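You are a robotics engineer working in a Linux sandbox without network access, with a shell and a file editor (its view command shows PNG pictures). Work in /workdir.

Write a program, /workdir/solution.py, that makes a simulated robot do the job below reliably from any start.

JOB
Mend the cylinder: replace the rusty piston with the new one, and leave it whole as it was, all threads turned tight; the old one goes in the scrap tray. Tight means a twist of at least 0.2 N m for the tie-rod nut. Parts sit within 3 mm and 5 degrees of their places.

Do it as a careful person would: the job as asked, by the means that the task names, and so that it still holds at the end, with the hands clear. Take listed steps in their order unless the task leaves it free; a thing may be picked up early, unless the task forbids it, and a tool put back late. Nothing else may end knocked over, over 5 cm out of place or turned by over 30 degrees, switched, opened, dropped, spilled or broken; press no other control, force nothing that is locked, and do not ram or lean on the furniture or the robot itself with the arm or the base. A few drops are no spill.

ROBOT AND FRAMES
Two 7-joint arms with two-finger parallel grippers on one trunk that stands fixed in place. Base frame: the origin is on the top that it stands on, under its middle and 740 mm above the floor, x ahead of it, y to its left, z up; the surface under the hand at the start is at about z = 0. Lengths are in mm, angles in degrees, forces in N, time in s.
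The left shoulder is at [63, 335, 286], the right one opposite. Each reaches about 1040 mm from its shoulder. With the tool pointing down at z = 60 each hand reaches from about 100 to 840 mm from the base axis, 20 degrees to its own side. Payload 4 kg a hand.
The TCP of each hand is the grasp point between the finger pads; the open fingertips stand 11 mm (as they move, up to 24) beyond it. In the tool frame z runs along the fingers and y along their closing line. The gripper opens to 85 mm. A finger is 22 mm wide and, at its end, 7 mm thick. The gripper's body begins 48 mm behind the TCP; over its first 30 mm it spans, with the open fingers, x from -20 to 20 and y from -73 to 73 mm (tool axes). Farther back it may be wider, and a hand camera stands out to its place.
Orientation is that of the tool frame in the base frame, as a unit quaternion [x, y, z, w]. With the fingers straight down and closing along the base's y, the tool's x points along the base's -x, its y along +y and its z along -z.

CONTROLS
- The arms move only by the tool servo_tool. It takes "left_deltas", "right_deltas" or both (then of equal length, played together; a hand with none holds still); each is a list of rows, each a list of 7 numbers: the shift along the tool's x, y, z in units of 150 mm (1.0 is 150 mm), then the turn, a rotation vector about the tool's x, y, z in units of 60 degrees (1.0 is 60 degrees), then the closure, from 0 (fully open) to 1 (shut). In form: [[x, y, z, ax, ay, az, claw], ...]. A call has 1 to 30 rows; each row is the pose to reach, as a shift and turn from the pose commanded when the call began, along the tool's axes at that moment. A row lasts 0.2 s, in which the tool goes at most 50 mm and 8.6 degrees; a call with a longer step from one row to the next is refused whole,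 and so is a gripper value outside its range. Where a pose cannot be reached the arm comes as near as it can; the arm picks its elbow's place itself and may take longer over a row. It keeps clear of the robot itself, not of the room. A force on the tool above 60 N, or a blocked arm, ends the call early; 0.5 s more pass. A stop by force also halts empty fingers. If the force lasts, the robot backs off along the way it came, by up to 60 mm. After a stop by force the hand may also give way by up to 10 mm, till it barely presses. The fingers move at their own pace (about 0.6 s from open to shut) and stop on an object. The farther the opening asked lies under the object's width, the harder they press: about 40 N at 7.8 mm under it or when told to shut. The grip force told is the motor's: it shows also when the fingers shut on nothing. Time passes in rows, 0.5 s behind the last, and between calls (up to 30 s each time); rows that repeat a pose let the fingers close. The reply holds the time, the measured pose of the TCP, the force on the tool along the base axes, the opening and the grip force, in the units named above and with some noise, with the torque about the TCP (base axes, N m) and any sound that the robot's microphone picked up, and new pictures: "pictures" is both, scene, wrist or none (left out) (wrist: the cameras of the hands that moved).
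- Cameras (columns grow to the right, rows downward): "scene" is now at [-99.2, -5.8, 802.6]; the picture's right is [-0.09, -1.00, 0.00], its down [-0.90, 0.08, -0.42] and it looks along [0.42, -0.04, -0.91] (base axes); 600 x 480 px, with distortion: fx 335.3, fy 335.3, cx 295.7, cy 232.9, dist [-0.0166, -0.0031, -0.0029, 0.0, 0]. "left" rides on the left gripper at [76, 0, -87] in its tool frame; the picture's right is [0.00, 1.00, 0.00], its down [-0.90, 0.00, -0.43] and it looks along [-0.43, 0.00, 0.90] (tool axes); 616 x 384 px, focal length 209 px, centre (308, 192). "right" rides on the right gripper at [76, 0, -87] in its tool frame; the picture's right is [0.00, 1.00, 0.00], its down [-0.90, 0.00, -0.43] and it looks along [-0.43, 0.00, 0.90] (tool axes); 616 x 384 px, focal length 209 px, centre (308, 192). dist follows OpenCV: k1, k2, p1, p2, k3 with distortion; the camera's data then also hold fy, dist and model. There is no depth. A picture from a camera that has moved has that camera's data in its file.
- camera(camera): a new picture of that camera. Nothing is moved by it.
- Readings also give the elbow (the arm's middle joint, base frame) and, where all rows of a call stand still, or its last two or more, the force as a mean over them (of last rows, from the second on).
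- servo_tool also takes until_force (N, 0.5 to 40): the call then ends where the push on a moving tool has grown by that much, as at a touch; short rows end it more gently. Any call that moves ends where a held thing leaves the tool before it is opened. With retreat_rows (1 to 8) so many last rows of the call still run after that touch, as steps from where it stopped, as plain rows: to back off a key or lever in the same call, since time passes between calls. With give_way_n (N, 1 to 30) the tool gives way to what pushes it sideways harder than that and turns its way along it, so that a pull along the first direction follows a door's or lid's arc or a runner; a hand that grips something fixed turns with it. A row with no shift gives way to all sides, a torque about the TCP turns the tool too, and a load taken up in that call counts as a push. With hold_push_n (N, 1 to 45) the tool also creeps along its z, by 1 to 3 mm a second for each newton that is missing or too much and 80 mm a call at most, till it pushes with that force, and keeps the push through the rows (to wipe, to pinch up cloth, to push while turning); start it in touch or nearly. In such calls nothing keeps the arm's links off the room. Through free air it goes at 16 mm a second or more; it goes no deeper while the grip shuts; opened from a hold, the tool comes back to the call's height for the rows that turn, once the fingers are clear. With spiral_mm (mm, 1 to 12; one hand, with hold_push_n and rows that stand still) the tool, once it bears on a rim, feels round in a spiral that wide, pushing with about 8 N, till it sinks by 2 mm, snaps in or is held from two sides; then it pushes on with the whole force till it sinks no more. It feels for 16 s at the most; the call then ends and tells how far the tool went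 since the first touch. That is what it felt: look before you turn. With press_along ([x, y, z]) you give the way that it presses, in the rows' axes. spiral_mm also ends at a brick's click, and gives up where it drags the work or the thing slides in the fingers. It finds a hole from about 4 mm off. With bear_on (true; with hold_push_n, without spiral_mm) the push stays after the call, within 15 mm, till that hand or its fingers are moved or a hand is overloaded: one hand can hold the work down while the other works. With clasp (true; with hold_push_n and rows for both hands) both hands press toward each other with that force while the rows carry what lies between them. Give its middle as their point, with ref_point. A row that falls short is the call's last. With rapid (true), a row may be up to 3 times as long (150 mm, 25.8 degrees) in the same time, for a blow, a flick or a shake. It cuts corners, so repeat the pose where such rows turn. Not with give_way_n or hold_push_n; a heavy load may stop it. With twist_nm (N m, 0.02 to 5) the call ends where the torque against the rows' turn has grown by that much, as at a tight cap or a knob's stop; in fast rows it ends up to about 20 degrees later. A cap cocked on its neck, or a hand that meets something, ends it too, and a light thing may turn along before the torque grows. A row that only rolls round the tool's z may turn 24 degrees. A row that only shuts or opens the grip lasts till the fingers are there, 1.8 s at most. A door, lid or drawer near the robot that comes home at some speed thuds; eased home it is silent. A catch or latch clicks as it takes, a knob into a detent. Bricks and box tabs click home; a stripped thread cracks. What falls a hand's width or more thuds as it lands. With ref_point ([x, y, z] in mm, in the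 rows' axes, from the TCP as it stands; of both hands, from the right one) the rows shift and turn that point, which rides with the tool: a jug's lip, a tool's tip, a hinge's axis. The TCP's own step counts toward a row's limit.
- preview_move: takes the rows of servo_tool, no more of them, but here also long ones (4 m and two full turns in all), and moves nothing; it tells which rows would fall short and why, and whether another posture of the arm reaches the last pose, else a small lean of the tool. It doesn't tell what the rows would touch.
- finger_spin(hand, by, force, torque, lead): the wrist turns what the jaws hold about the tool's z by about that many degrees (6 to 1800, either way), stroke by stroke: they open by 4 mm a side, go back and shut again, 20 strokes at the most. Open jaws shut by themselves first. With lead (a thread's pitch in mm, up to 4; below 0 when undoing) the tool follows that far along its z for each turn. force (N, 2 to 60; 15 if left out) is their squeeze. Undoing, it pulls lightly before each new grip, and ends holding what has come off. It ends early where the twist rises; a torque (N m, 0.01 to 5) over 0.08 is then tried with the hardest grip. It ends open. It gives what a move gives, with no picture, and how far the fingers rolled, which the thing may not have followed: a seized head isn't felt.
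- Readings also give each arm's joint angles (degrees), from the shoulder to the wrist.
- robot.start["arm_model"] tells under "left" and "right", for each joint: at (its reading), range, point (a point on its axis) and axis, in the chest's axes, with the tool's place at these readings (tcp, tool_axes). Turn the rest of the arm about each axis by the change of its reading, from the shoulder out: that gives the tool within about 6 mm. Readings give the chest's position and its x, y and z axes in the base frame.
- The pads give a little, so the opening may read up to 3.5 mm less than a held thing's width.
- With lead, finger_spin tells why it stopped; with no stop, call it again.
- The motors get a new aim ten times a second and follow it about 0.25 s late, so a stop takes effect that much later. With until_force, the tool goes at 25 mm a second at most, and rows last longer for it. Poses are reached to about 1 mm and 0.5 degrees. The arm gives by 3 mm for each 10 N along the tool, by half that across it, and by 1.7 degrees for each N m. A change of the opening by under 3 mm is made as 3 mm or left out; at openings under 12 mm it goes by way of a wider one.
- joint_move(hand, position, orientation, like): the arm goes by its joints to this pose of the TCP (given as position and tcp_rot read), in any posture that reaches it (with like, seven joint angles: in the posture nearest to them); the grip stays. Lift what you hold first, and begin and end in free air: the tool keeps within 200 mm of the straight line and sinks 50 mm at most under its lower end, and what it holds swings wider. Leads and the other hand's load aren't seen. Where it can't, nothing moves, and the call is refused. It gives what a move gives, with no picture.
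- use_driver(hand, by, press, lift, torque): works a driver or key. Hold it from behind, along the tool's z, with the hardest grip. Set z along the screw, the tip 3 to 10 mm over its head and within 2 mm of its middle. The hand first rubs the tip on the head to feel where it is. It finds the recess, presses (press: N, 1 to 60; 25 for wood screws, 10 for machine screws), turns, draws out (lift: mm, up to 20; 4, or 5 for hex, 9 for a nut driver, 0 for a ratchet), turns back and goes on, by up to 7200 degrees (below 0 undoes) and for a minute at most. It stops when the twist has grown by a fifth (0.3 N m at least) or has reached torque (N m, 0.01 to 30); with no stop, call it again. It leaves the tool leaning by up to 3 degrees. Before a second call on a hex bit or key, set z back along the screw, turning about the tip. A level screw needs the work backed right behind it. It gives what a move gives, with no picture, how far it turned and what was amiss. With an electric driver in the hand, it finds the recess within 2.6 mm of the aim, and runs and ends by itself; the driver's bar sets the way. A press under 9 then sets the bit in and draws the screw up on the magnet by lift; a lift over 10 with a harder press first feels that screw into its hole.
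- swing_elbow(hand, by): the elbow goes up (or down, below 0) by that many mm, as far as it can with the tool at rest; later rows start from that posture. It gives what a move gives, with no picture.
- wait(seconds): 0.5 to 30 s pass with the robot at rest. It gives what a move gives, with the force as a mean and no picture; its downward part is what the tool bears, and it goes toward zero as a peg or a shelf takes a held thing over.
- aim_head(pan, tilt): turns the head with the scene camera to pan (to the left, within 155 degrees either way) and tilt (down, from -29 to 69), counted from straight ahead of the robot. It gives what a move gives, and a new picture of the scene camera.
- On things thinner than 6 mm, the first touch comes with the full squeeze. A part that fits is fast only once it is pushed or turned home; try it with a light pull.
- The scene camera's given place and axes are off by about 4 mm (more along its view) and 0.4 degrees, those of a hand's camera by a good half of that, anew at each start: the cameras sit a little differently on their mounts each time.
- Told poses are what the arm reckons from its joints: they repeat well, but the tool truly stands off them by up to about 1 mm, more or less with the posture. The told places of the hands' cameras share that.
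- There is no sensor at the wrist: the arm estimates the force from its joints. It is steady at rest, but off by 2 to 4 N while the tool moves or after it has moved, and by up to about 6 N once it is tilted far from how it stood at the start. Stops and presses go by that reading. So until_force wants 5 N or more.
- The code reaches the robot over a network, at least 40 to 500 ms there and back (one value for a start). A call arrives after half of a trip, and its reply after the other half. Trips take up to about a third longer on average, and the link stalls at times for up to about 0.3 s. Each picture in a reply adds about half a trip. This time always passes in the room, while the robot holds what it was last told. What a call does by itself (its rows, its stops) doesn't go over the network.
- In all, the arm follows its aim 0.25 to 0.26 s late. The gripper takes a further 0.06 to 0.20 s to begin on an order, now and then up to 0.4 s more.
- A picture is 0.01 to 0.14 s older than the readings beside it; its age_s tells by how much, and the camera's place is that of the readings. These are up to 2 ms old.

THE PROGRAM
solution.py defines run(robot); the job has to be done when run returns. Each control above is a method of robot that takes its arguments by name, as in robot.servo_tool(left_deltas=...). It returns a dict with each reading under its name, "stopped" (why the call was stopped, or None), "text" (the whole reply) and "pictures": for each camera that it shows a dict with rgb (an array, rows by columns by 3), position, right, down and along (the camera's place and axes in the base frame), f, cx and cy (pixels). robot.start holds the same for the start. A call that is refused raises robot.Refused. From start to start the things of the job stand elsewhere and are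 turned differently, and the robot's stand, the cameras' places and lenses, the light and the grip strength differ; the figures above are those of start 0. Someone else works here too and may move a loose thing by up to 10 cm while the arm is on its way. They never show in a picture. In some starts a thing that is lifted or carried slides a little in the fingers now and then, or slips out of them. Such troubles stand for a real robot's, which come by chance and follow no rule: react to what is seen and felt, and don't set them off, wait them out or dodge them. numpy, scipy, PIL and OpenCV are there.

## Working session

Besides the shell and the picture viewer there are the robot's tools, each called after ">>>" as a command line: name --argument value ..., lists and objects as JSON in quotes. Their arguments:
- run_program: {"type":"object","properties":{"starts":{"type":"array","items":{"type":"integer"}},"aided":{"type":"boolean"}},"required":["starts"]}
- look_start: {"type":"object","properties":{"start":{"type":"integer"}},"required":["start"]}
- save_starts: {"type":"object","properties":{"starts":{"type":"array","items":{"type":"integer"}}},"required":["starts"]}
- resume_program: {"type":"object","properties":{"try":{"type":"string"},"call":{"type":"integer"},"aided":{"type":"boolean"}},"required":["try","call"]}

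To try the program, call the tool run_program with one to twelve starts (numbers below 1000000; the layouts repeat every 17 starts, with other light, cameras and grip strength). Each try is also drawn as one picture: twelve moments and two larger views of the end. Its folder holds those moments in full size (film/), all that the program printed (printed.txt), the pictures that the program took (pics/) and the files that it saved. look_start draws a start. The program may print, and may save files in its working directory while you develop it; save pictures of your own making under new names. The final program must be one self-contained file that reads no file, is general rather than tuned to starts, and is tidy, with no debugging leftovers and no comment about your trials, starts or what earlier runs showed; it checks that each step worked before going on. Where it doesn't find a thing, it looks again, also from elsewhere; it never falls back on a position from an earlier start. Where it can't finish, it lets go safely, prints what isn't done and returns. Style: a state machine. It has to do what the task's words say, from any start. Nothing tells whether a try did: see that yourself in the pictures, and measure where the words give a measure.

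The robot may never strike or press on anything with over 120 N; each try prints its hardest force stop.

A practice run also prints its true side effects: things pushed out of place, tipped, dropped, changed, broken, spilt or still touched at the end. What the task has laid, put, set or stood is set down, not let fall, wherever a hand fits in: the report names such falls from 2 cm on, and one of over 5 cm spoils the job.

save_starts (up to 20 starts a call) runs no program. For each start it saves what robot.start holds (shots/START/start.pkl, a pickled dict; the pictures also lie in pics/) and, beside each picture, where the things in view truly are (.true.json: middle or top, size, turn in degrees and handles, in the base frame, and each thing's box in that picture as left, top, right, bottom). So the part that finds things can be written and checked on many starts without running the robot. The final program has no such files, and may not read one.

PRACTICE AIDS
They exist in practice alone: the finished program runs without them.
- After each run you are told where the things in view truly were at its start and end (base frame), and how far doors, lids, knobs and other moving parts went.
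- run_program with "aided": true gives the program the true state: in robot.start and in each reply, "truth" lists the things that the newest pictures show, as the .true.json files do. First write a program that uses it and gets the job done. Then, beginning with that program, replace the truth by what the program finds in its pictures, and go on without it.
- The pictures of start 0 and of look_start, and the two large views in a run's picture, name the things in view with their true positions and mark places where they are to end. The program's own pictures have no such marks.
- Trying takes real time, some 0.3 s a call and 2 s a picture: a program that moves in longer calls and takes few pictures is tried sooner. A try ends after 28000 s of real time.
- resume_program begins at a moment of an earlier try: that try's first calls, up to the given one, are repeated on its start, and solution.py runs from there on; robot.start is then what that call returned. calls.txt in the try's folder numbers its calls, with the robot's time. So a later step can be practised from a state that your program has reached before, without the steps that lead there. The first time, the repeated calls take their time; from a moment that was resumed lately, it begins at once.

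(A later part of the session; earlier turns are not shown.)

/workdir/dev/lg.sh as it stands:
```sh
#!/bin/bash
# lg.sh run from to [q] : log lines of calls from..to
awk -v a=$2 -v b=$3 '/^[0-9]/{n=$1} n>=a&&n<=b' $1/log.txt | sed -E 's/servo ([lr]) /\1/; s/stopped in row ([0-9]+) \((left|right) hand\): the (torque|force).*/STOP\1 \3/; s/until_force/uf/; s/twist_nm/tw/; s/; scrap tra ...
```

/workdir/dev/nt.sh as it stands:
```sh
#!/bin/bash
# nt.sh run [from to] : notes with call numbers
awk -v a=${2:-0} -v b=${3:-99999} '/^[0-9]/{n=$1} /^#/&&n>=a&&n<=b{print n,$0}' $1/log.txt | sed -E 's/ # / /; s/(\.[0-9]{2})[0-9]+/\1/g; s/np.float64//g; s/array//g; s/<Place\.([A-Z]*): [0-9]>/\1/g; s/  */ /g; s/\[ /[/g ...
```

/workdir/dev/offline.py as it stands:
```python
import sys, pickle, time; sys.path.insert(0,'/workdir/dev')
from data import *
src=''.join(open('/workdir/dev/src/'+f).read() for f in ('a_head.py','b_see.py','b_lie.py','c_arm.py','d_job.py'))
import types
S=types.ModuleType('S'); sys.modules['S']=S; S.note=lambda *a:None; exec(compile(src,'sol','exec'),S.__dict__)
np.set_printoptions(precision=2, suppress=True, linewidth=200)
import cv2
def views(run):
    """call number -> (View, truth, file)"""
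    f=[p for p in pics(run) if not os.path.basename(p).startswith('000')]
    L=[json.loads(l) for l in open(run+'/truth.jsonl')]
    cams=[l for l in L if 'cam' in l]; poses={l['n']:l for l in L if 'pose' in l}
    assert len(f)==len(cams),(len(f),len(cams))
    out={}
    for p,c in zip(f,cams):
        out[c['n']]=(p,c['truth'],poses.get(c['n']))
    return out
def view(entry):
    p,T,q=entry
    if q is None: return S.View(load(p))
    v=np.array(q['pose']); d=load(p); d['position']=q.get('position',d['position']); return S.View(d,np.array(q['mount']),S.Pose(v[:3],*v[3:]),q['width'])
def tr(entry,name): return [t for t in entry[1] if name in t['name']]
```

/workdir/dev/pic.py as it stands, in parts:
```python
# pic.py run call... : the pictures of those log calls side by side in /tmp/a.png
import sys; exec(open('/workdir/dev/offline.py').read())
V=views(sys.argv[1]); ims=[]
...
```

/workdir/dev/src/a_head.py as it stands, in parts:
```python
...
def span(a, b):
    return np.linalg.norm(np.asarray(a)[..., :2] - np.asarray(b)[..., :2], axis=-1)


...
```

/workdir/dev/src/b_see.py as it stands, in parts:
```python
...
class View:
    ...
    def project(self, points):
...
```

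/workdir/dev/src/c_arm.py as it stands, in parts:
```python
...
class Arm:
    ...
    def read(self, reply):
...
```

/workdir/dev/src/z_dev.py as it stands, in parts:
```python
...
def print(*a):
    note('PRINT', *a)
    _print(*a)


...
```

>>> run_program --starts '[85,88,91,89,90,92]' --aided true

```text
start 85: the program ran to its end; ended at 1483 s after 695 calls; force stops 0; side effects: none; picture: runs/024_start85/film.png
truly, at the start (base frame, mm): new piston middle [184.0, -280.0, 50.0], turned 142.0 degrees; cylinder head middle [247.0, -111.0, 92.0], turned -90.0 degrees; tie-rod nut middle [223.0, -80.0, 108.0], turned -90.0 degrees; tie-rod nut middle [223.0, -142.0, 108.0], turned -90.0 degrees; tie-rod nut middle [285.0, -80.0, 108.0], turned -90.0 degrees; tie-rod nut middle [285.0, -142.0, 108.0], turned -90.0 degrees; rusty piston middle [254.0, -111.0, 80.0], turned -90.0 degrees; scrap tray top [224.0, 152.0, 4.0], turned -62.0 degrees; cylinder leaflet middle [582.0, -112.0, 133.0], turned -93.0 degrees; green solenoid middle [389.0, -491.0, 16.0], turned -99.0 degrees; stock carton middle [599.0, -428.0, 50.0], turned -90.0 degrees; black solenoid middle [369.0, -371.0, 16.0], turned -93.0 degrees; stock carton middle [599.0, -608.0, 65.0], turned -90.0 degrees; stock carton middle [599.0, 206.0, 45.0], turned -91.0 degrees
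truly, at the end (base frame, mm): new piston middle [184.0, -280.0, 50.0], turned 142.0 degrees; cylinder head middle [247.0, -111.0, 92.0], turned -90.0 degrees; tie-rod nut middle [223.0, -80.0, 108.0], turned -90.0 degrees; tie-rod nut middle [223.0, -142.0, 108.0], turned -90.0 degrees; tie-rod nut middle [463.0, -74.0, 14.0], turned 162.0 degrees; tie-rod nut middle [285.0, -142.0, 108.0], turned -90.0 degrees; rusty piston middle [254.0, -111.0, 80.0], turned -90.0 degrees; scrap tray top [224.0, 152.0, 4.0], turned -62.0 degrees; green solenoid middle [389.0, -491.0, 16.0], turned -99.0 degrees; black solenoid middle [369.0, -371.0, 16.0], turned -93.0 degrees
remove_nut: the part has slipped out of the fingers
search: the nut is not to be found
search: the nut is not to be found
search: the nut is not to be found
search: the nut is not to be found
search: the nut is not to be found
Not done: SEARCH

start 88: the program ran to its end; ended at 1350 s after 590 calls; force stops 0; side effects: none; picture: runs/024_start88/film.png
truly, at the start (base frame, mm): new piston middle [384.0, 25.0, 50.0], turned -171.0 degrees; cylinder head middle [247.0, 39.0, 92.0], turned -90.0 degrees; tie-rod nut middle [223.0, 70.0, 108.0], turned -90.0 degrees; tie-rod nut middle [223.0, 8.0, 108.0], turned -90.0 degrees; tie-rod nut middle [285.0, 70.0, 108.0], turned -90.0 degrees; tie-rod nut middle [285.0, 8.0, 108.0], turned -90.0 degrees; rusty piston middle [254.0, 39.0, 80.0], turned -90.0 degrees; scrap tray top [274.0, 376.0, 4.0], turned -127.0 degrees; stock carton middle [599.0, 536.0, 60.0], turned -90.0 degrees; cylinder leaflet middle [541.0, 40.0, 133.0], turned -89.0 degrees; stock carton middle [599.0, 356.0, 45.0], turned -91.0 degrees; scrap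 tray middle [274.0, 376.0, 15.0], turned -127.0 degrees; black solenoid middle [369.0, -221.0, 16.0], turned -93.0 degrees; stock carton middle [599.0, -278.0, 50.0], turned -90.0 degrees
truly, at the end (base frame, mm): new piston middle [384.0, 25.0, 50.0], turned -171.0 degrees; cylinder head middle [247.0, 39.0, 92.0], turned -90.0 degrees; tie-rod nut middle [223.0, 70.0, 108.0], turned -90.0 degrees; tie-rod nut middle [223.0, 8.0, 108.0], turned -90.0 degrees; tie-rod nut middle [367.0, 284.0, 11.0], turned 0.0 degrees; tie-rod nut middle [285.0, 8.0, 108.0], turned -90.0 degrees; rusty piston middle [254.0, 39.0, 80.0], turned -90.0 degrees; scrap tray top [274.0, 376.0, 4.0], turned -127.0 degrees; scrap tray middle [274.0, 376.0, 15.0], turned -127.0 degrees
remove_nut: the part has slipped out of the fingers
search: the nut is not to be found
search: the nut is not to be found
search: the nut is not to be found
search: the nut is not to be found
search: the nut is not to be found
Not done: SEARCH

start 91: the program ran to its end; ended at 379 s after 184 calls; force stops 0; side effects: none; picture: runs/024_start91/film.png
truly, at the start (base frame, mm): new piston middle [108.0, -124.0, 50.0], turned 68.0 degrees; cylinder head middle [197.0, 39.0, 92.0], turned -90.0 degrees; tie-rod nut middle [173.0, 70.0, 108.0], turned -90.0 degrees; tie-rod nut middle [173.0, 8.0, 108.0], turned -90.0 degrees; tie-rod nut middle [235.0, 70.0, 108.0], turned -90.0 degrees; tie-rod nut middle [235.0, 8.0, 108.0], turned -90.0 degrees; rusty piston middle [204.0, 39.0, 80.0], turned -90.0 degrees; scrap tray top [220.0, 299.0, 4.0], turned -96.0 degrees; stock carton middle [549.0, 536.0, 60.0], turned -90.0 degrees; stock carton middle [549.0, 356.0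, 45.0], turned -91.0 degrees; cylinder leaflet middle [511.0, 39.0, 133.0], turned -92.0 degrees; black solenoid middle [319.0, -221.0, 16.0], turned -93.0 degrees; stock carton middle [549.0, -278.0, 50.0], turned -90.0 degrees; scrap tray middle [220.0, 299.0, 15.0], turned -96.0 degrees
truly, at the end (base frame, mm): new piston middle [108.0, -124.0, 50.0], turned 68.0 degrees; cylinder head middle [197.0, 39.0, 92.0], turned -90.0 degrees; tie-rod nut middle [173.0, 70.0, 108.0], turned -90.0 degrees; tie-rod nut middle [53.0, 27.0, 12.0], turned 24.0 degrees; tie-rod nut middle [323.0, 111.0, 14.0], turned -166.0 degrees; tie-rod nut middle [235.0, 8.0, 108.0], turned -90.0 degrees; rusty piston middle [204.0, 39.0, 80.0], turned -90.0 degrees; scrap tray top [220.0, 299.0, 4.0], turned -96.0 degrees; stock carton middle [549.0, 536.0, 60.0], turned -90.0 degrees; green solenoid middle [339.0, -341.0, 16.0], turned -99.0 degrees; stock carton middle [549.0, -458.0, 65.0], turned -90.0 degrees
remove_nut: the part has slipped out of the fingers
retrieve: neither hand gets at the nut
retrieve: neither hand gets at the nut
retrieve: neither hand gets at the nut
retrieve: neither hand gets at the nut
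retrieve: neither hand gets at the nut
Not done: RETRIEVE

start 89: the program ran to its end; ended at 1369 s after 588 calls; force stops 0; side effects: none; picture: runs/024_start89/film.png
truly, at the start (base frame, mm): new piston middle [369.0, -108.0, 50.0], turned -109.0 degrees; cylinder head middle [247.0, -111.0, 92.0], turned -90.0 degrees; tie-rod nut middle [223.0, -80.0, 108.0], turned -90.0 degrees; tie-rod nut middle [223.0, -142.0, 108.0], turned -90.0 degrees; tie-rod nut middle [285.0, -80.0, 108.0], turned -90.0 degrees; tie-rod nut middle [285.0, -142.0, 108.0], turned -90.0 degrees; rusty piston middle [254.0, -111.0, 80.0], turned -90.0 degrees; scrap tray top [193.0, 120.0, 4.0], turned -126.0 degrees; stock carton middle [599.0, 206.0, 45.0], turned -91.0 degrees; cylinder leaflet middle [573.0, -111.0, 133.0], turned -87.0 degrees; black solenoid middle [369.0, -371.0, 16.0], turned -93.0 degrees; stock carton middle [599.0, -428.0, 50.0], turned -89.0 degrees; scrap tray middle [193.0, 120.0, 15.0], turned -126.0 degrees; green solenoid middle [389.0, -491.0, 16.0], turned -99.0 degrees; stock carton middle [599.0, 386.0, 60.0], turned -89.0 degrees; stock carton middle [599.0, -608.0, 65.0], turned -90.0 degrees
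truly, at the end (base frame, mm): new piston middle [369.0, -108.0, 50.0], turned -109.0 degrees; cylinder head middle [247.0, -111.0, 92.0], turned -90.0 degrees; tie-rod nut middle [223.0, -80.0, 108.0], turned -90.0 degrees; tie-rod nut middle [125.0, -325.0, 12.0], turned 118.0 degrees; tie-rod nut middle [122.0, -146.0, 14.0], turned 135.0 degrees; tie-rod nut middle [285.0, -142.0, 108.0], turned -90.0 degrees; rusty piston middle [254.0, -111.0, 80.0], turned -90.0 degrees; scrap tray top [193.0, 120.0, 4.0], turned -126.0 degrees; green solenoid middle [389.0, -491.0, 16.0], turned -99.0 degrees; black solenoid middle [369.0, -371.0, 16.0], turned -93.0 degrees
remove_nut: the part has slipped out of the fingers
search: the nut is not to be found
search: the nut is not to be found
search: the nut is not to be found
retrieve: the part has slipped out of the fingers
search: the arm falls short
Not done: SEARCH

start 90: the program ran to its end; ended at 1098 s after 550 calls; force stops 0; side effects: none; picture: runs/024_start90/film.png
truly, at the start (base frame, mm): new piston middle [356.0, -35.0, 50.0], turned 1.0 degrees; cylinder head middle [247.0, -161.0, 92.0], turned -90.0 degrees; tie-rod nut middle [223.0, -130.0, 108.0], turned -90.0 degrees; tie-rod nut middle [223.0, -192.0, 108.0], turned -90.0 degrees; tie-rod nut middle [285.0, -130.0, 108.0], turned -90.0 degrees; tie-rod nut middle [285.0, -192.0, 108.0], turned -90.0 degrees; rusty piston middle [254.0, -161.0, 80.0], turned -90.0 degrees; scrap tray top [185.0, 169.0, 4.0], turned -90.0 degrees; cylinder leaflet middle [529.0, -160.0, 133.0], turned -92.0 degrees; black solenoid middle [369.0, -421.0, 16.0], turned -93.0 degrees; stock carton middle [599.0, -478.0, 50.0],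 turned -89.0 degrees; stock carton middle [599.0, 156.0, 45.0], turned -91.0 degrees; green solenoid middle [389.0, -541.0, 16.0], turned -99.0 degrees; stock carton middle [599.0, 336.0, 60.0], turned -89.0 degrees
truly, at the end (base frame, mm): new piston middle [356.0, -35.0, 50.0], turned 1.0 degrees; cylinder head middle [247.0, -161.0, 92.0], turned -90.0 degrees; tie-rod nut middle [223.0, -130.0, 108.0], turned -90.0 degrees; tie-rod nut middle [223.0, -192.0, 108.0], turned -90.0 degrees; tie-rod nut middle [327.0, 6.0, 12.0], turned -101.0 degrees; tie-rod nut middle [285.0, -192.0, 108.0], turned -90.0 degrees; rusty piston middle [254.0, -161.0, 80.0], turned -90.0 degrees; scrap tray top [185.0, 169.0, 4.0], turned -90.0 degrees; green solenoid middle [389.0, -541.0, 16.0], turned -99.0 degrees; black solenoid middle [369.0, -421.0, 16.0], turned -93.0 degrees
remove_nut: the part has slipped out of the fingers
retrieve: the part has slipped out of the fingers
retrieve: the part has slipped out of the fingers
retrieve: the fingers met something on the way to the nut
search: the nut is not to be found
search: the nut is not to be found
Not done: SEARCH

start 92: the program ran to its end; ended at 604 s after 241 calls; force stops 0; side effects: none; picture: runs/024_start92/film.png
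truly, at the start (base frame, mm): new piston middle [299.0, -286.0, 50.0], turned 129.0 degrees; cylinder head middle [247.0, -111.0, 92.0], turned -90.0 degrees; tie-rod nut middle [223.0, -80.0, 108.0], turned -90.0 degrees; tie-rod nut middle [223.0, -142.0, 108.0], turned -90.0 degrees; tie-rod nut middle [285.0, -80.0, 108.0], turned -90.0 degrees; tie-rod nut middle [285.0, -142.0, 108.0], turned -90.0 degrees; rusty piston middle [254.0, -111.0, 80.0], turned -90.0 degrees; scrap tray top [227.0, 198.0, 4.0], turned -77.0 degrees; stock carton middle [599.0, 206.0, 45.0], turned -91.0 degrees; cylinder leaflet middle [570.0, -114.0, 133.0], turned -91.0 degrees; black solenoid middle [369.0, -371.0, 16.0], turned -93.0 degrees; green solenoid middle [389.0, -491.0, 16.0], turned -99.0 degrees; stock carton middle [599.0, 386.0, 60.0], turned -89.0 degrees; stock carton middle [599.0, -428.0, 50.0], turned -89.0 degrees; scrap tray middle [227.0, 198.0, 15.0], turned -77.0 degrees
truly, at the end (base frame, mm): new piston middle [299.0, -286.0, 50.0], turned 129.0 degrees; cylinder head middle [247.0, -111.0, 92.0], turned -90.0 degrees; tie-rod nut middle [141.0, -33.0, 14.0], turned -110.0 degrees; tie-rod nut middle [374.0, -184.0, 14.0], turned -128.0 degrees; tie-rod nut middle [313.0, -102.0, 14.0], turned -51.0 degrees; tie-rod nut middle [285.0, -142.0, 108.0], turned -90.0 degrees; rusty piston middle [254.0, -111.0, 80.0], turned -90.0 degrees; scrap tray top [227.0, 198.0, 4.0], turned -77.0 degrees; green solenoid middle [389.0, -491.0, 16.0], turned -99.0 degrees; black solenoid middle [369.0, -371.0, 16.0], turned -93.0 degrees
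remove_nut: the part has slipped out of the fingers
remove_nut: the part has slipped out of the fingers
remove_nut: the part has slipped out of the fingers
The cylinder is mended.
```

```bash
cd /workdir; for s in 85 88 89 90; do echo "== $s"; W=170 dev/nt.sh runs/024_start$s | awk '/not to be found/{c++} c<1' | grep -v "STATE\|calibr" | head -34; done
```

```text
== 85
68 DROP nut
69 PRINT remove_nut: the part has slipped out of the fingers
80 examine [326.87 -110.5 ] 3 []
80 tint 0.28 [277 -140 103] [1.38 1.36 1.34]
80 tint 0.36 [275 -142 91] [1.39 1.35 1.37]
80 astray 0.26 [289.17 -48.26 3.26] ((74.13), -174.72)
90 changes (0.07, ([173, 66])) (0.06, ([137, 135])) (0.2, ([464, -81]))
90 examine [464 -81] 0 []
99 examine [173 66] 3 []
99 astray 0.0 None False
108 examine [137 135] 3 []
108 astray 0.12 [150.31 94.22 0.52] ((0.59), 93.07)
117 examine [348.26 -76.37] 3 []
117 astray 0.26 [295.95 -51.93 1.7 ] ((72.81), 87.13)
126 examine [330.9 -174.86] 3 []
126 tint 0.28 [296 -170 1] [0.5 0.5 0.48]
126 tint 0.29 [279 -138 104] [1.38 1.1 1.19]
126 astray 0.28 [295.73 -169.63 0.74] ((74.09), -90.17)
135 examine [254.29 -110.58] 3 []
135 astray 0.26 [210.69 -57.28 16 ] ((5.15), -40.01)
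144 examine [271.66 -12.1 ] 3 []
144 astray 0.24 [216.16 -50.27 0 ] ((90.91), -87.00)
154 examine [236.93 -209.06] 3 []
154 astray 0.27 [290.2 -164.72 5.68] ((73.91), 94.83)
163 examine [177.69 -46.3 ] 3 []
163 astray 0.25 [211.88 -51.75 3.08] ((73.80), 88.62)
172 examine [160.32 -144.78] 3 []
172 astray 0.23 [217.4 -168.19 0 ] ((73.91), -100.78)
== 88
69 DROP nut
70 PRINT remove_nut: the part has slipped out of the fingers
81 examine [314.41 134.94] 3 []
81 astray 0.27 [294.37 105.76 0.17] ((2.50), 92.02)
91 changes (0.28, ([371, 291])) (0.23, ([371, 288]))
91 examine [371 291] 0 []
100 examine [271.34 137.08] 3 []
100 tint 0.31 [216 92 5] [0.72 0.71 0.72]
100 astray 0.31 [215.91 91.59 4.76] ((74.18), -85.68)
109 examine [215.91 91.59] 3 []
109 tint 0.61 [223 70 93] [0.96 0.97 0.9 ]
109 astray 0.23 [218.93 104.69 0.98] ((74.11), -177.14)
119 examine [347.95 72.81] 3 []
119 astray 0.26 [296.91 102.27 0 ] ((0.07), -65.01)
128 examine [253.98 38.6 ] 3 []
128 astray 0.2 [292.21 101.64 0 ] ((177.69), 61.83)
137 examine [177.37 102.88] 3 []
137 astray 0.22 [216.12 102.25 0 ] ((179.42), 101.52)
147 examine [330.58 -25.67] 3 []
147 tint 0.29 [277 15 99] [1.37 1.21 1.2 ]
147 astray 0.24 [295.6 -21.38 1.94] ((74.02), -85.01)
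156 examine [160.01 4.4 ] 3 []
156 astray 0.23 [216.16 -23.29 3.66] ((178.41), -166.09)
166 examine [236.61 -59.88] 3 []
166 astray 0.23 [215.73 -21.76 0 ] ((90.00), 83.74)
== 89
112 DROP nut
113 PRINT remove_nut: the part has slipped out of the fingers
124 examine [220.23 -229.95] 3 []
124 tint 0.59 [223 -268 0] [0.26 0.28 0.24]
124 tint 0.43 [224 -268 0] [0.23 0.26 0.14]
124 tint 0.43 [224 -268 0] [0.21 0.24 0.17]
124 tint 0.59 [223 -268 0] [0.26 0.28 0.24]
124 tint 0.43 [224 -268 0] [0.22 0.25 0.16]
124 tint 0.59 [223 -268 0] [0.26 0.28 0.24]
124 tint 0.4 [225 -269 0] [0.26 0.29 0.24]
124 astray 0.27 [226.98 -268.33 3.8 ] ((90.12), -42.26)
134 changes (0.13, ([221, -273])) (0.29, ([218, -258]))
137 examine [218 -258] 1 []
146 examine [236.9 -208.94] 3 []
146 tint 0.56 [223 -268 0] [0.29 0.32 0.25]
146 tint 0.29 [225 -265 0] [0.95 0.99 0.91]
146 tint 0.3 [225 -267 0] [0.4 0.46 0.34]
146 tint 0.56 [223 -268 0] [0.29 0.32 0.26]
146 tint 0.56 [223 -268 0] [0.28 0.32 0.23]
146 astray 0.29 [224.7 -264.77 0.5 ] ((1.47), 153.14)
155 examine [160.29 -144.67] 3 []
155 tint 0.42 [114 -143 1] [1.95 1.89 1.94]
155 tint 0.28 [110 -148 1] [1.29 1.27 1.27]
155 tint 0.34 [111 -144 0] [1.68 1.62 1.73]
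155 astray 0.23 [220.02 -135.74 89.47] ((74.51), -88.19)
164 examine [330.87 -174.74] 3 []
164 tint 0.29 [280 -135 101] [2.04 1.93 2.17]
164 astray 0.26 [295.76 -176.27 0.86] ((2.10), 122.43)
173 examine [254.26 -110.46] 3 []
173 astray 0.21 [205.92 -54.77 12.4 ] ((1.93), -111.62)
182 examine [177.66 -46.19] 3 []
182 tint 0.3 [197 12 4] [1.4 1.19 0.45]
182 tint 0.29 [197 12 4] [1.4 1.19 0.45]
182 tint 0.29 [195 9 0] [1.34 1.15 0.55]
== 90
69 DROP nut
70 PRINT remove_nut: the part has slipped out of the fingers
81 examine [265.63 -94.05] 3 []
81 tint 0.67 [262 -57 0] [0.34 0.35 0.31]
81 tint 0.46 [261 -58 0] [0.35 0.37 0.32]
81 tint 0.46 [261 -58 0] [0.34 0.37 0.32]
81 tint 0.67 [262 -56 0] [0.36 0.43 0.31]
81 tint 0.3 [264 -59 4] [0.89 0.9 0.86]
81 tint 0.46 [261 -58 0] [0.33 0.37 0.31]
81 tint 0.28 [259 -51 2] [1.2 1.17 1.25]
81 tint 0.67 [262 -57 0] [0.34 0.35 0.31]
81 tint 0.46 [261 -58 0] [0.34 0.37 0.31]
81 astray 0.3 [264.18 -59.11 3.87] ((91.56), -60.15)
90 examine [264.18 -59.11] 3 []
90 tint 0.61 [261 -58 0] [0.44 0.48 0.36]
90 tint 0.47 [262 -57 0] [0.56 0.59 0.51]
90 tint 0.47 [262 -57 0] [0.57 0.59 0.51]
90 tint 0.47 [261 -57 0] [0.52 0.54 0.51]
90 tint 0.61 [262 -57 2] [0.49 0.52 0.47]
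90 tint 0.61 [262 -57 2] [0.48 0.51 0.43]
90 tint 0.45 [261 -57 0] [0.54 0.56 0.49]
90 tint 0.28 [264 -58 4] [1.28 1.25 1.27]
90 astray 0.61 [261.81 -57.06 1.74] ((179.77), 72.59)
92 righting 180.0 94.0 [261.81 -57.06 26.74 132.6 -32 0 ] [170.37 -52.78 21 228.29 62 0 ]
113 examine [170.44 -52.47] 3 []
113 tint 0.34 [164 -63 1] [1.37 1.37 1.34]
113 tint 0.34 [165 -63 1] [1.37 1.36 1.34]
113 astray 0.34 [164.51 -63.5 0.56] ((90.49), -131.68)
122 examine [164.51 -63.5 ] 3 []
122 tint 0.29 [164 -63 0] [2.47 2.3 2.6 ]
122 astray 0.29 [164.04 -62.94 0 ] ((90.35), -129.71)
131 changes (0.23, ([164, -60])) (0.09, ([251, -606])) (0.29, ([161, -78])) (0.15, ([146, -57])) (0.09, ([104, 123])) (0.09, ([101, 180])) (0.09, ([269, 144]))
140 examine [161 -78] 3 []
140 tint 0.31 [165 -64 0] [1.54 1.51 1.48]
```

```bash
cd /workdir; python3 - <<'E'
exec(open('/workdir/dev/offline.py').read())
V=views('runs/024_start90'); ims=[]
for k in [k for k in sorted(V) if 104<k<=122 and V[k][2]]:
    v=view(V[k]); t=min(tr(V[k],'nut'),key=lambda t:S.span(t['centre'],(164,-63))); u=v.project(t['centre']).astype(int); print(k,t['centre'],t['tilt'],t['yaw'],v.pose.values)
    ims.append(cv2.resize(cv2.getRectSubPix(cv2.imread(V[k][0]),(70,70),(float(u[0]),float(u[1]))),None,fx=3.5,fy=3.5,interpolation=cv2.INTER_CUBIC))
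cv2.imwrite('/tmp/a.png',np.hstack(ims))
E
W=200 dev/lg.sh runs/024_start88 82 100 | grep -v "^  T" | head -24; W=170 dev/nt.sh runs/024_start90 131 | grep -v "STATE\|calibr\|tint" | head -24
```

```text
107 [164.0, -64.0, 12.0] 90 139.0 [170.65 -52.19 169.5  -31.58  -0.22  -0.06]
110 [164.0, -64.0, 12.0] 90 139.0 [170.27 -52.45 170.    68.24  -0.1   -0.35]
113 [164.0, -64.0, 12.0] 90 139.0 [171.05 -52.49 170.5  168.29   0.23   0.02]
116 [164.0, -64.0, 12.0] 90 139.0 [163.74 -63.46 169.9  -31.32   0.05   0.25]
119 [164.0, -64.0, 12.0] 90 139.0 [164.73 -63.64 169.9   68.49  -0.13  -0.19]
122 [164.0, -64.0, 12.0] 90 139.0 [164.42 -63.27 170.3  168.64   0.35  -0.08]
82 preview l  n=3 o=85 ok
83 t199.9 l n=1 o=85 p 280 539.5 390 h-0.1 t0.2 c0 F -0.7 -1 -0.5 Mz -0.04 w 85.3 0.1  
84 t201.3 joint l  p 280 539.5 390 h-0.1 t0.2 c0 F -0.7 -1 -0.6 Mz -0.04 w 85.3 0  
85 preview r  n=9 o=85 ok
86 t208.5 r n=30 o=85 p 354.2 -492.6 380.8 h22.3 t-0 c-0.2 F -0.2 -0.4 0.6 Mz -0.12 w 84.8 0.1  
87 t210.5 r n=6 o=85 p 282 -538.7 394.1 h0.2 t0.1 c-0.1 F 0.3 -1 0.9 Mz 0.01 w 84.8 0  
88 t212 joint r  p 282.1 -538.7 394.1 h0.2 t-0 c-0.1 F 0.3 -1 0.9 Mz 0 w 84.8 0  
89 cam scene
90 cam left
91 cam right
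# changes (0.28, array([371., 291.])) (0.23, array([371., 288.]))
# examine [371. 291.] 0 []
92 preview r  n=8 o=66 ok
93 t221.6 r n=29 o=66 p 262.5 87.2 169.3 h4 t12.2 c-0.1 F 0 -0.7 0 Mz 0.08 w 65.9 0.1  
94 cam right
95 preview r  n=4 o=66 ok
96 t225.3 r n=11 o=66 p 263.2 88.7 170.9 h64.2 t-0 c0.2 F -0.9 -1.1 1.3 Mz -0.07 w 65.9 0  
97 cam right
98 preview r  n=5 o=66 ok
99 t230.1 r n=16 o=66 p 262.9 87.7 169.6 h164.4 t-0.1 c-0.2 F 0.3 -0.8 1.7 Mz 0 w 65.9 0.1  
100 cam right
# examine [271.34 137.08] 3 []
# tint 0.31 [216.  92.   5.] [0.72 0.71 0.72]
# astray 0.31 [215.91  91.59   4.76] (np.float64(74.18327498041), -85.68679128816979)
131 changes (0.23, ([164, -60])) (0.09, ([251, -606])) (0.29, ([161, -78])) (0.15, ([146, -57])) (0.09, ([104, 123])) (0.09, ([101, 180])) (0.09, ([269, 144]))
140 examine [161 -78] 3 []
140 astray 0.31 [164.62 -64.3 0 ] ((88.12), -133.82)
142 righting 88.13 0.0 [159.08 -70.07 17 46.18 0 0 ] [206.37 -28.78 21 -55.92 0 0 ]
150 DROP nut
151 PRINT retrieve: the part has slipped out of the fingers
162 examine [206.15 -28.63] 3 []
162 astray 0.49 [239.01 -26.25 0 ] ((75.30), 97.42)
170 righting 75.3 75.3 [238.01 -18.58 17 97.43 -22 0 ] [374.37 55.22 21 -29.22 53.3 0 ]
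175 DROP nut
176 PRINT retrieve: the part has slipped out of the fingers
187 examine [337.87 40.57] 3 []
187 astray 0.35 [327.07 5.6 0.01] ((90.15), -9.36)
197 examine [327.07 5.6 ] 3 []
197 astray 0.32 [327.02 6.64 0 ] ((90.84), -14.13)
206 changes (0.09, ([317, 15])) (0.11, ([101, 231])) (0.1, ([104, 123])) (0.1, ([101, 180])) (0.09, ([428, -48]))
215 examine [101 231] 3 []
215 astray 0.0 None False
224 examine [104 123] 3 []
224 astray 0.0 None False
234 examine [101 180] 3 []
234 astray 0.11 [92.97 211.84 1.68] ((0.32), 51.37)
244 examine [317 15] 3 []
244 astray 0.31 [327.66 9 0 ] ((89.97), -15.19)
```

View /tmp/a.png

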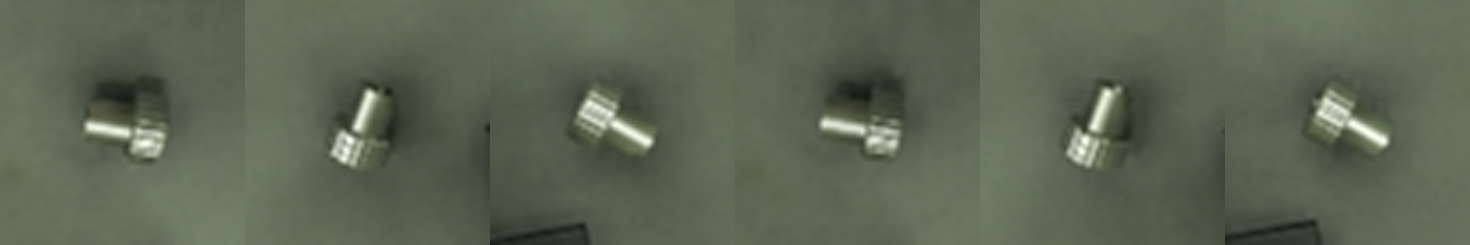

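```bash
cd /workdir; wc -l dev/src/*; cat dev/build.sh; cat dev/src/a_head.py
```

```text
  113 dev/src/a_head.py
  125 dev/src/b_lie.py
  333 dev/src/b_see.py
  255 dev/src/c_arm.py
  784 dev/src/d_job.py
  111 dev/src/z_dev.py
   36 dev/src/z_drop.py
 1757 total
#!/bin/bash
# build.sh dev | final | drop "QUOTA" "CHANCE"
cd /workdir/dev/src
if [ "$1" = final ]; then
  cat a_head.py b_see.py b_lie.py c_arm.py d_job.py | grep -vE '^\s*note\(' > /workdir/solution.py
else
  cat a_head.py b_see.py b_lie.py c_arm.py d_job.py z_dev.py > /workdir/solution.py
fi
if [ "$1" = drop ]; then
  cat z_drop.py >> /workdir/solution.py
  echo "QUOTA, CHANCE = dict($2), dict($3)" >> /workdir/solution.py
fi
python3 -m py_compile /workdir/solution.py && python3 -m pyflakes /workdir/solution.py 2>/dev/null; wc -l /workdir/solution.py; rm -rf /workdir/__pycache__
"""Mends an air cylinder: takes off the four nuts and the head, puts the rusty piston in the scrap
tray, fits the new one, and puts the head and the nuts back.

Lengths are in mm and angles in degrees, in the robot's base frame; the bench top is z = 0.
"""
from contextlib import suppress
from dataclasses import dataclass, replace
from enum import Enum, auto
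from functools import cache
from itertools import product

import cv2
import numpy as np
from scipy import ndimage
from scipy.optimize import least_squares
from scipy.spatial.transform import Rotation


@dataclass(frozen=True)
class Kind:
    """The measures of a part; heights count from its foot."""
    radius: float       # of its outline from above
    height: float
    width: float        # where it is gripped
    grip: float         # height at which it is gripped
    seat: float         # z of its foot when it is fitted
    drums: tuple        # its round sections, as (from, to, radius)
    bore: float         # radius of the hole through them
    leans: tuple        # angles off the upright at which it tends to come to rest
    poise: float        # height at which it is gripped to be stood up again
    perch: tuple        # the levels between which it can lodge on the cylinder


NUT = Kind(radius=13, height=28, width=25, grip=21, seat=94, drums=((0, 17, 7.5), (17, 28, 12.4)),
           bore=4.1, leans=(0, 74, 90, 180), poise=22, perch=(88, 104))
HEAD = Kind(radius=60, height=36, width=32, grip=31.5, seat=74, drums=((20, 36, 16),),
            bore=8.3, leans=(0, 25), poise=31.5, perch=(74, 134))
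PISTON = Kind(radius=31, height=100, width=16, grip=67, seat=30, drums=((0, 24, 30.5), (24, 100, 8)),
              bore=0, leans=(0, 85, 107), poise=50, perch=(30, 80))
NUT_BORE, NUT_RIM = 4.1, 12.3
PLATE_Z, HOLE, GLAND, GLAND_BORE = 20., 4.5, 16., 8.3
DISC_Z, DISC = 24., 30.3
ROD_SPACING, ROD_TOP, PITCH = 62., 104., 1.25
TRAY_FLOOR, TRAY_RIM = 4., 30.

PINCH = 13.             # from the TCP to the part of the pads that holds things
SHOULDER_Z, UPPER_ARM, FOREARM, WRIST = 286., 421., 314., 309.5 + PINCH
MAST = [((-30., 0.), 70., 100.), ((-40., 0.), 25., 800.)]     # as columns of (place, radius, top)
LEEWAY = 12.            # between a hand and the rest of the robot
TILTS = (0, -12, 12, -22, 22, -32, 32)
STEEP_TILTS = (-38, 45, 62)     # for standing a part up
ROLLS = (0, -40, 40, -80, 80, -120, 120, -160, 160)
CARRY = 148.            # level of a carried part's foot
TRAVEL = 170.           # level of the empty hand's pads
WIDE = 66.              # opening with which the hand's camera looks round
TALLEST = 280.          # of the things on the bench
THREAD = 2200.          # turn of a nut from its seat to the end of the thread
SEATED = 60.            # turn off its seat within which a nut may already be tight
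TIGHT = .3              # N m that a nut has to withstand: more than is asked, as the reading is noisy
MOST_STEPS, MOST_FAILURES = 150, 10


class Hindered(Exception):
    """A step did not work."""


class OutOfReach(Hindered):
    """The arm at work has no way to move a part."""

    def __init__(self, part):
        super().__init__(f'the {part.name} is out of reach')
        self.part = part


class Dropped(Exception):
    """The part has left the fingers."""


def wrap(angle, period=360.):
    return (angle + period / 2) % period - period / 2


def bearing(v):
    return float(np.degrees(np.arctan2(v[1], v[0])))


def unit(angle):
    a = np.radians(angle)
    return np.stack([np.cos(a), np.sin(a)], -1)


def turned(v, angle):
    return v[0] * unit(angle) + v[1] * unit(angle + 90)


def span(a, b):
    return np.linalg.norm(np.asarray(a)[..., :2] - np.asarray(b)[..., :2], axis=-1)


def at(xy, z):
    xy = np.asarray(xy, float)[..., :2]
    return np.concatenate([xy, np.broadcast_to(z, xy.shape[:-1])[..., None]], -1)


def patch(centre, half, pitch):
    steps = np.arange(-half, half + 1, pitch)
    return np.asarray(centre)[:2] + np.stack(np.meshgrid(steps, steps), -1).reshape(-1, 2)


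def corners(centre, turn):
    """The places of the four tie rods, crosswise."""
    return np.asarray(centre)[:2] + ROD_SPACING / np.sqrt(2) * unit(turn + np.array([45, 225, 135, 315]))
```

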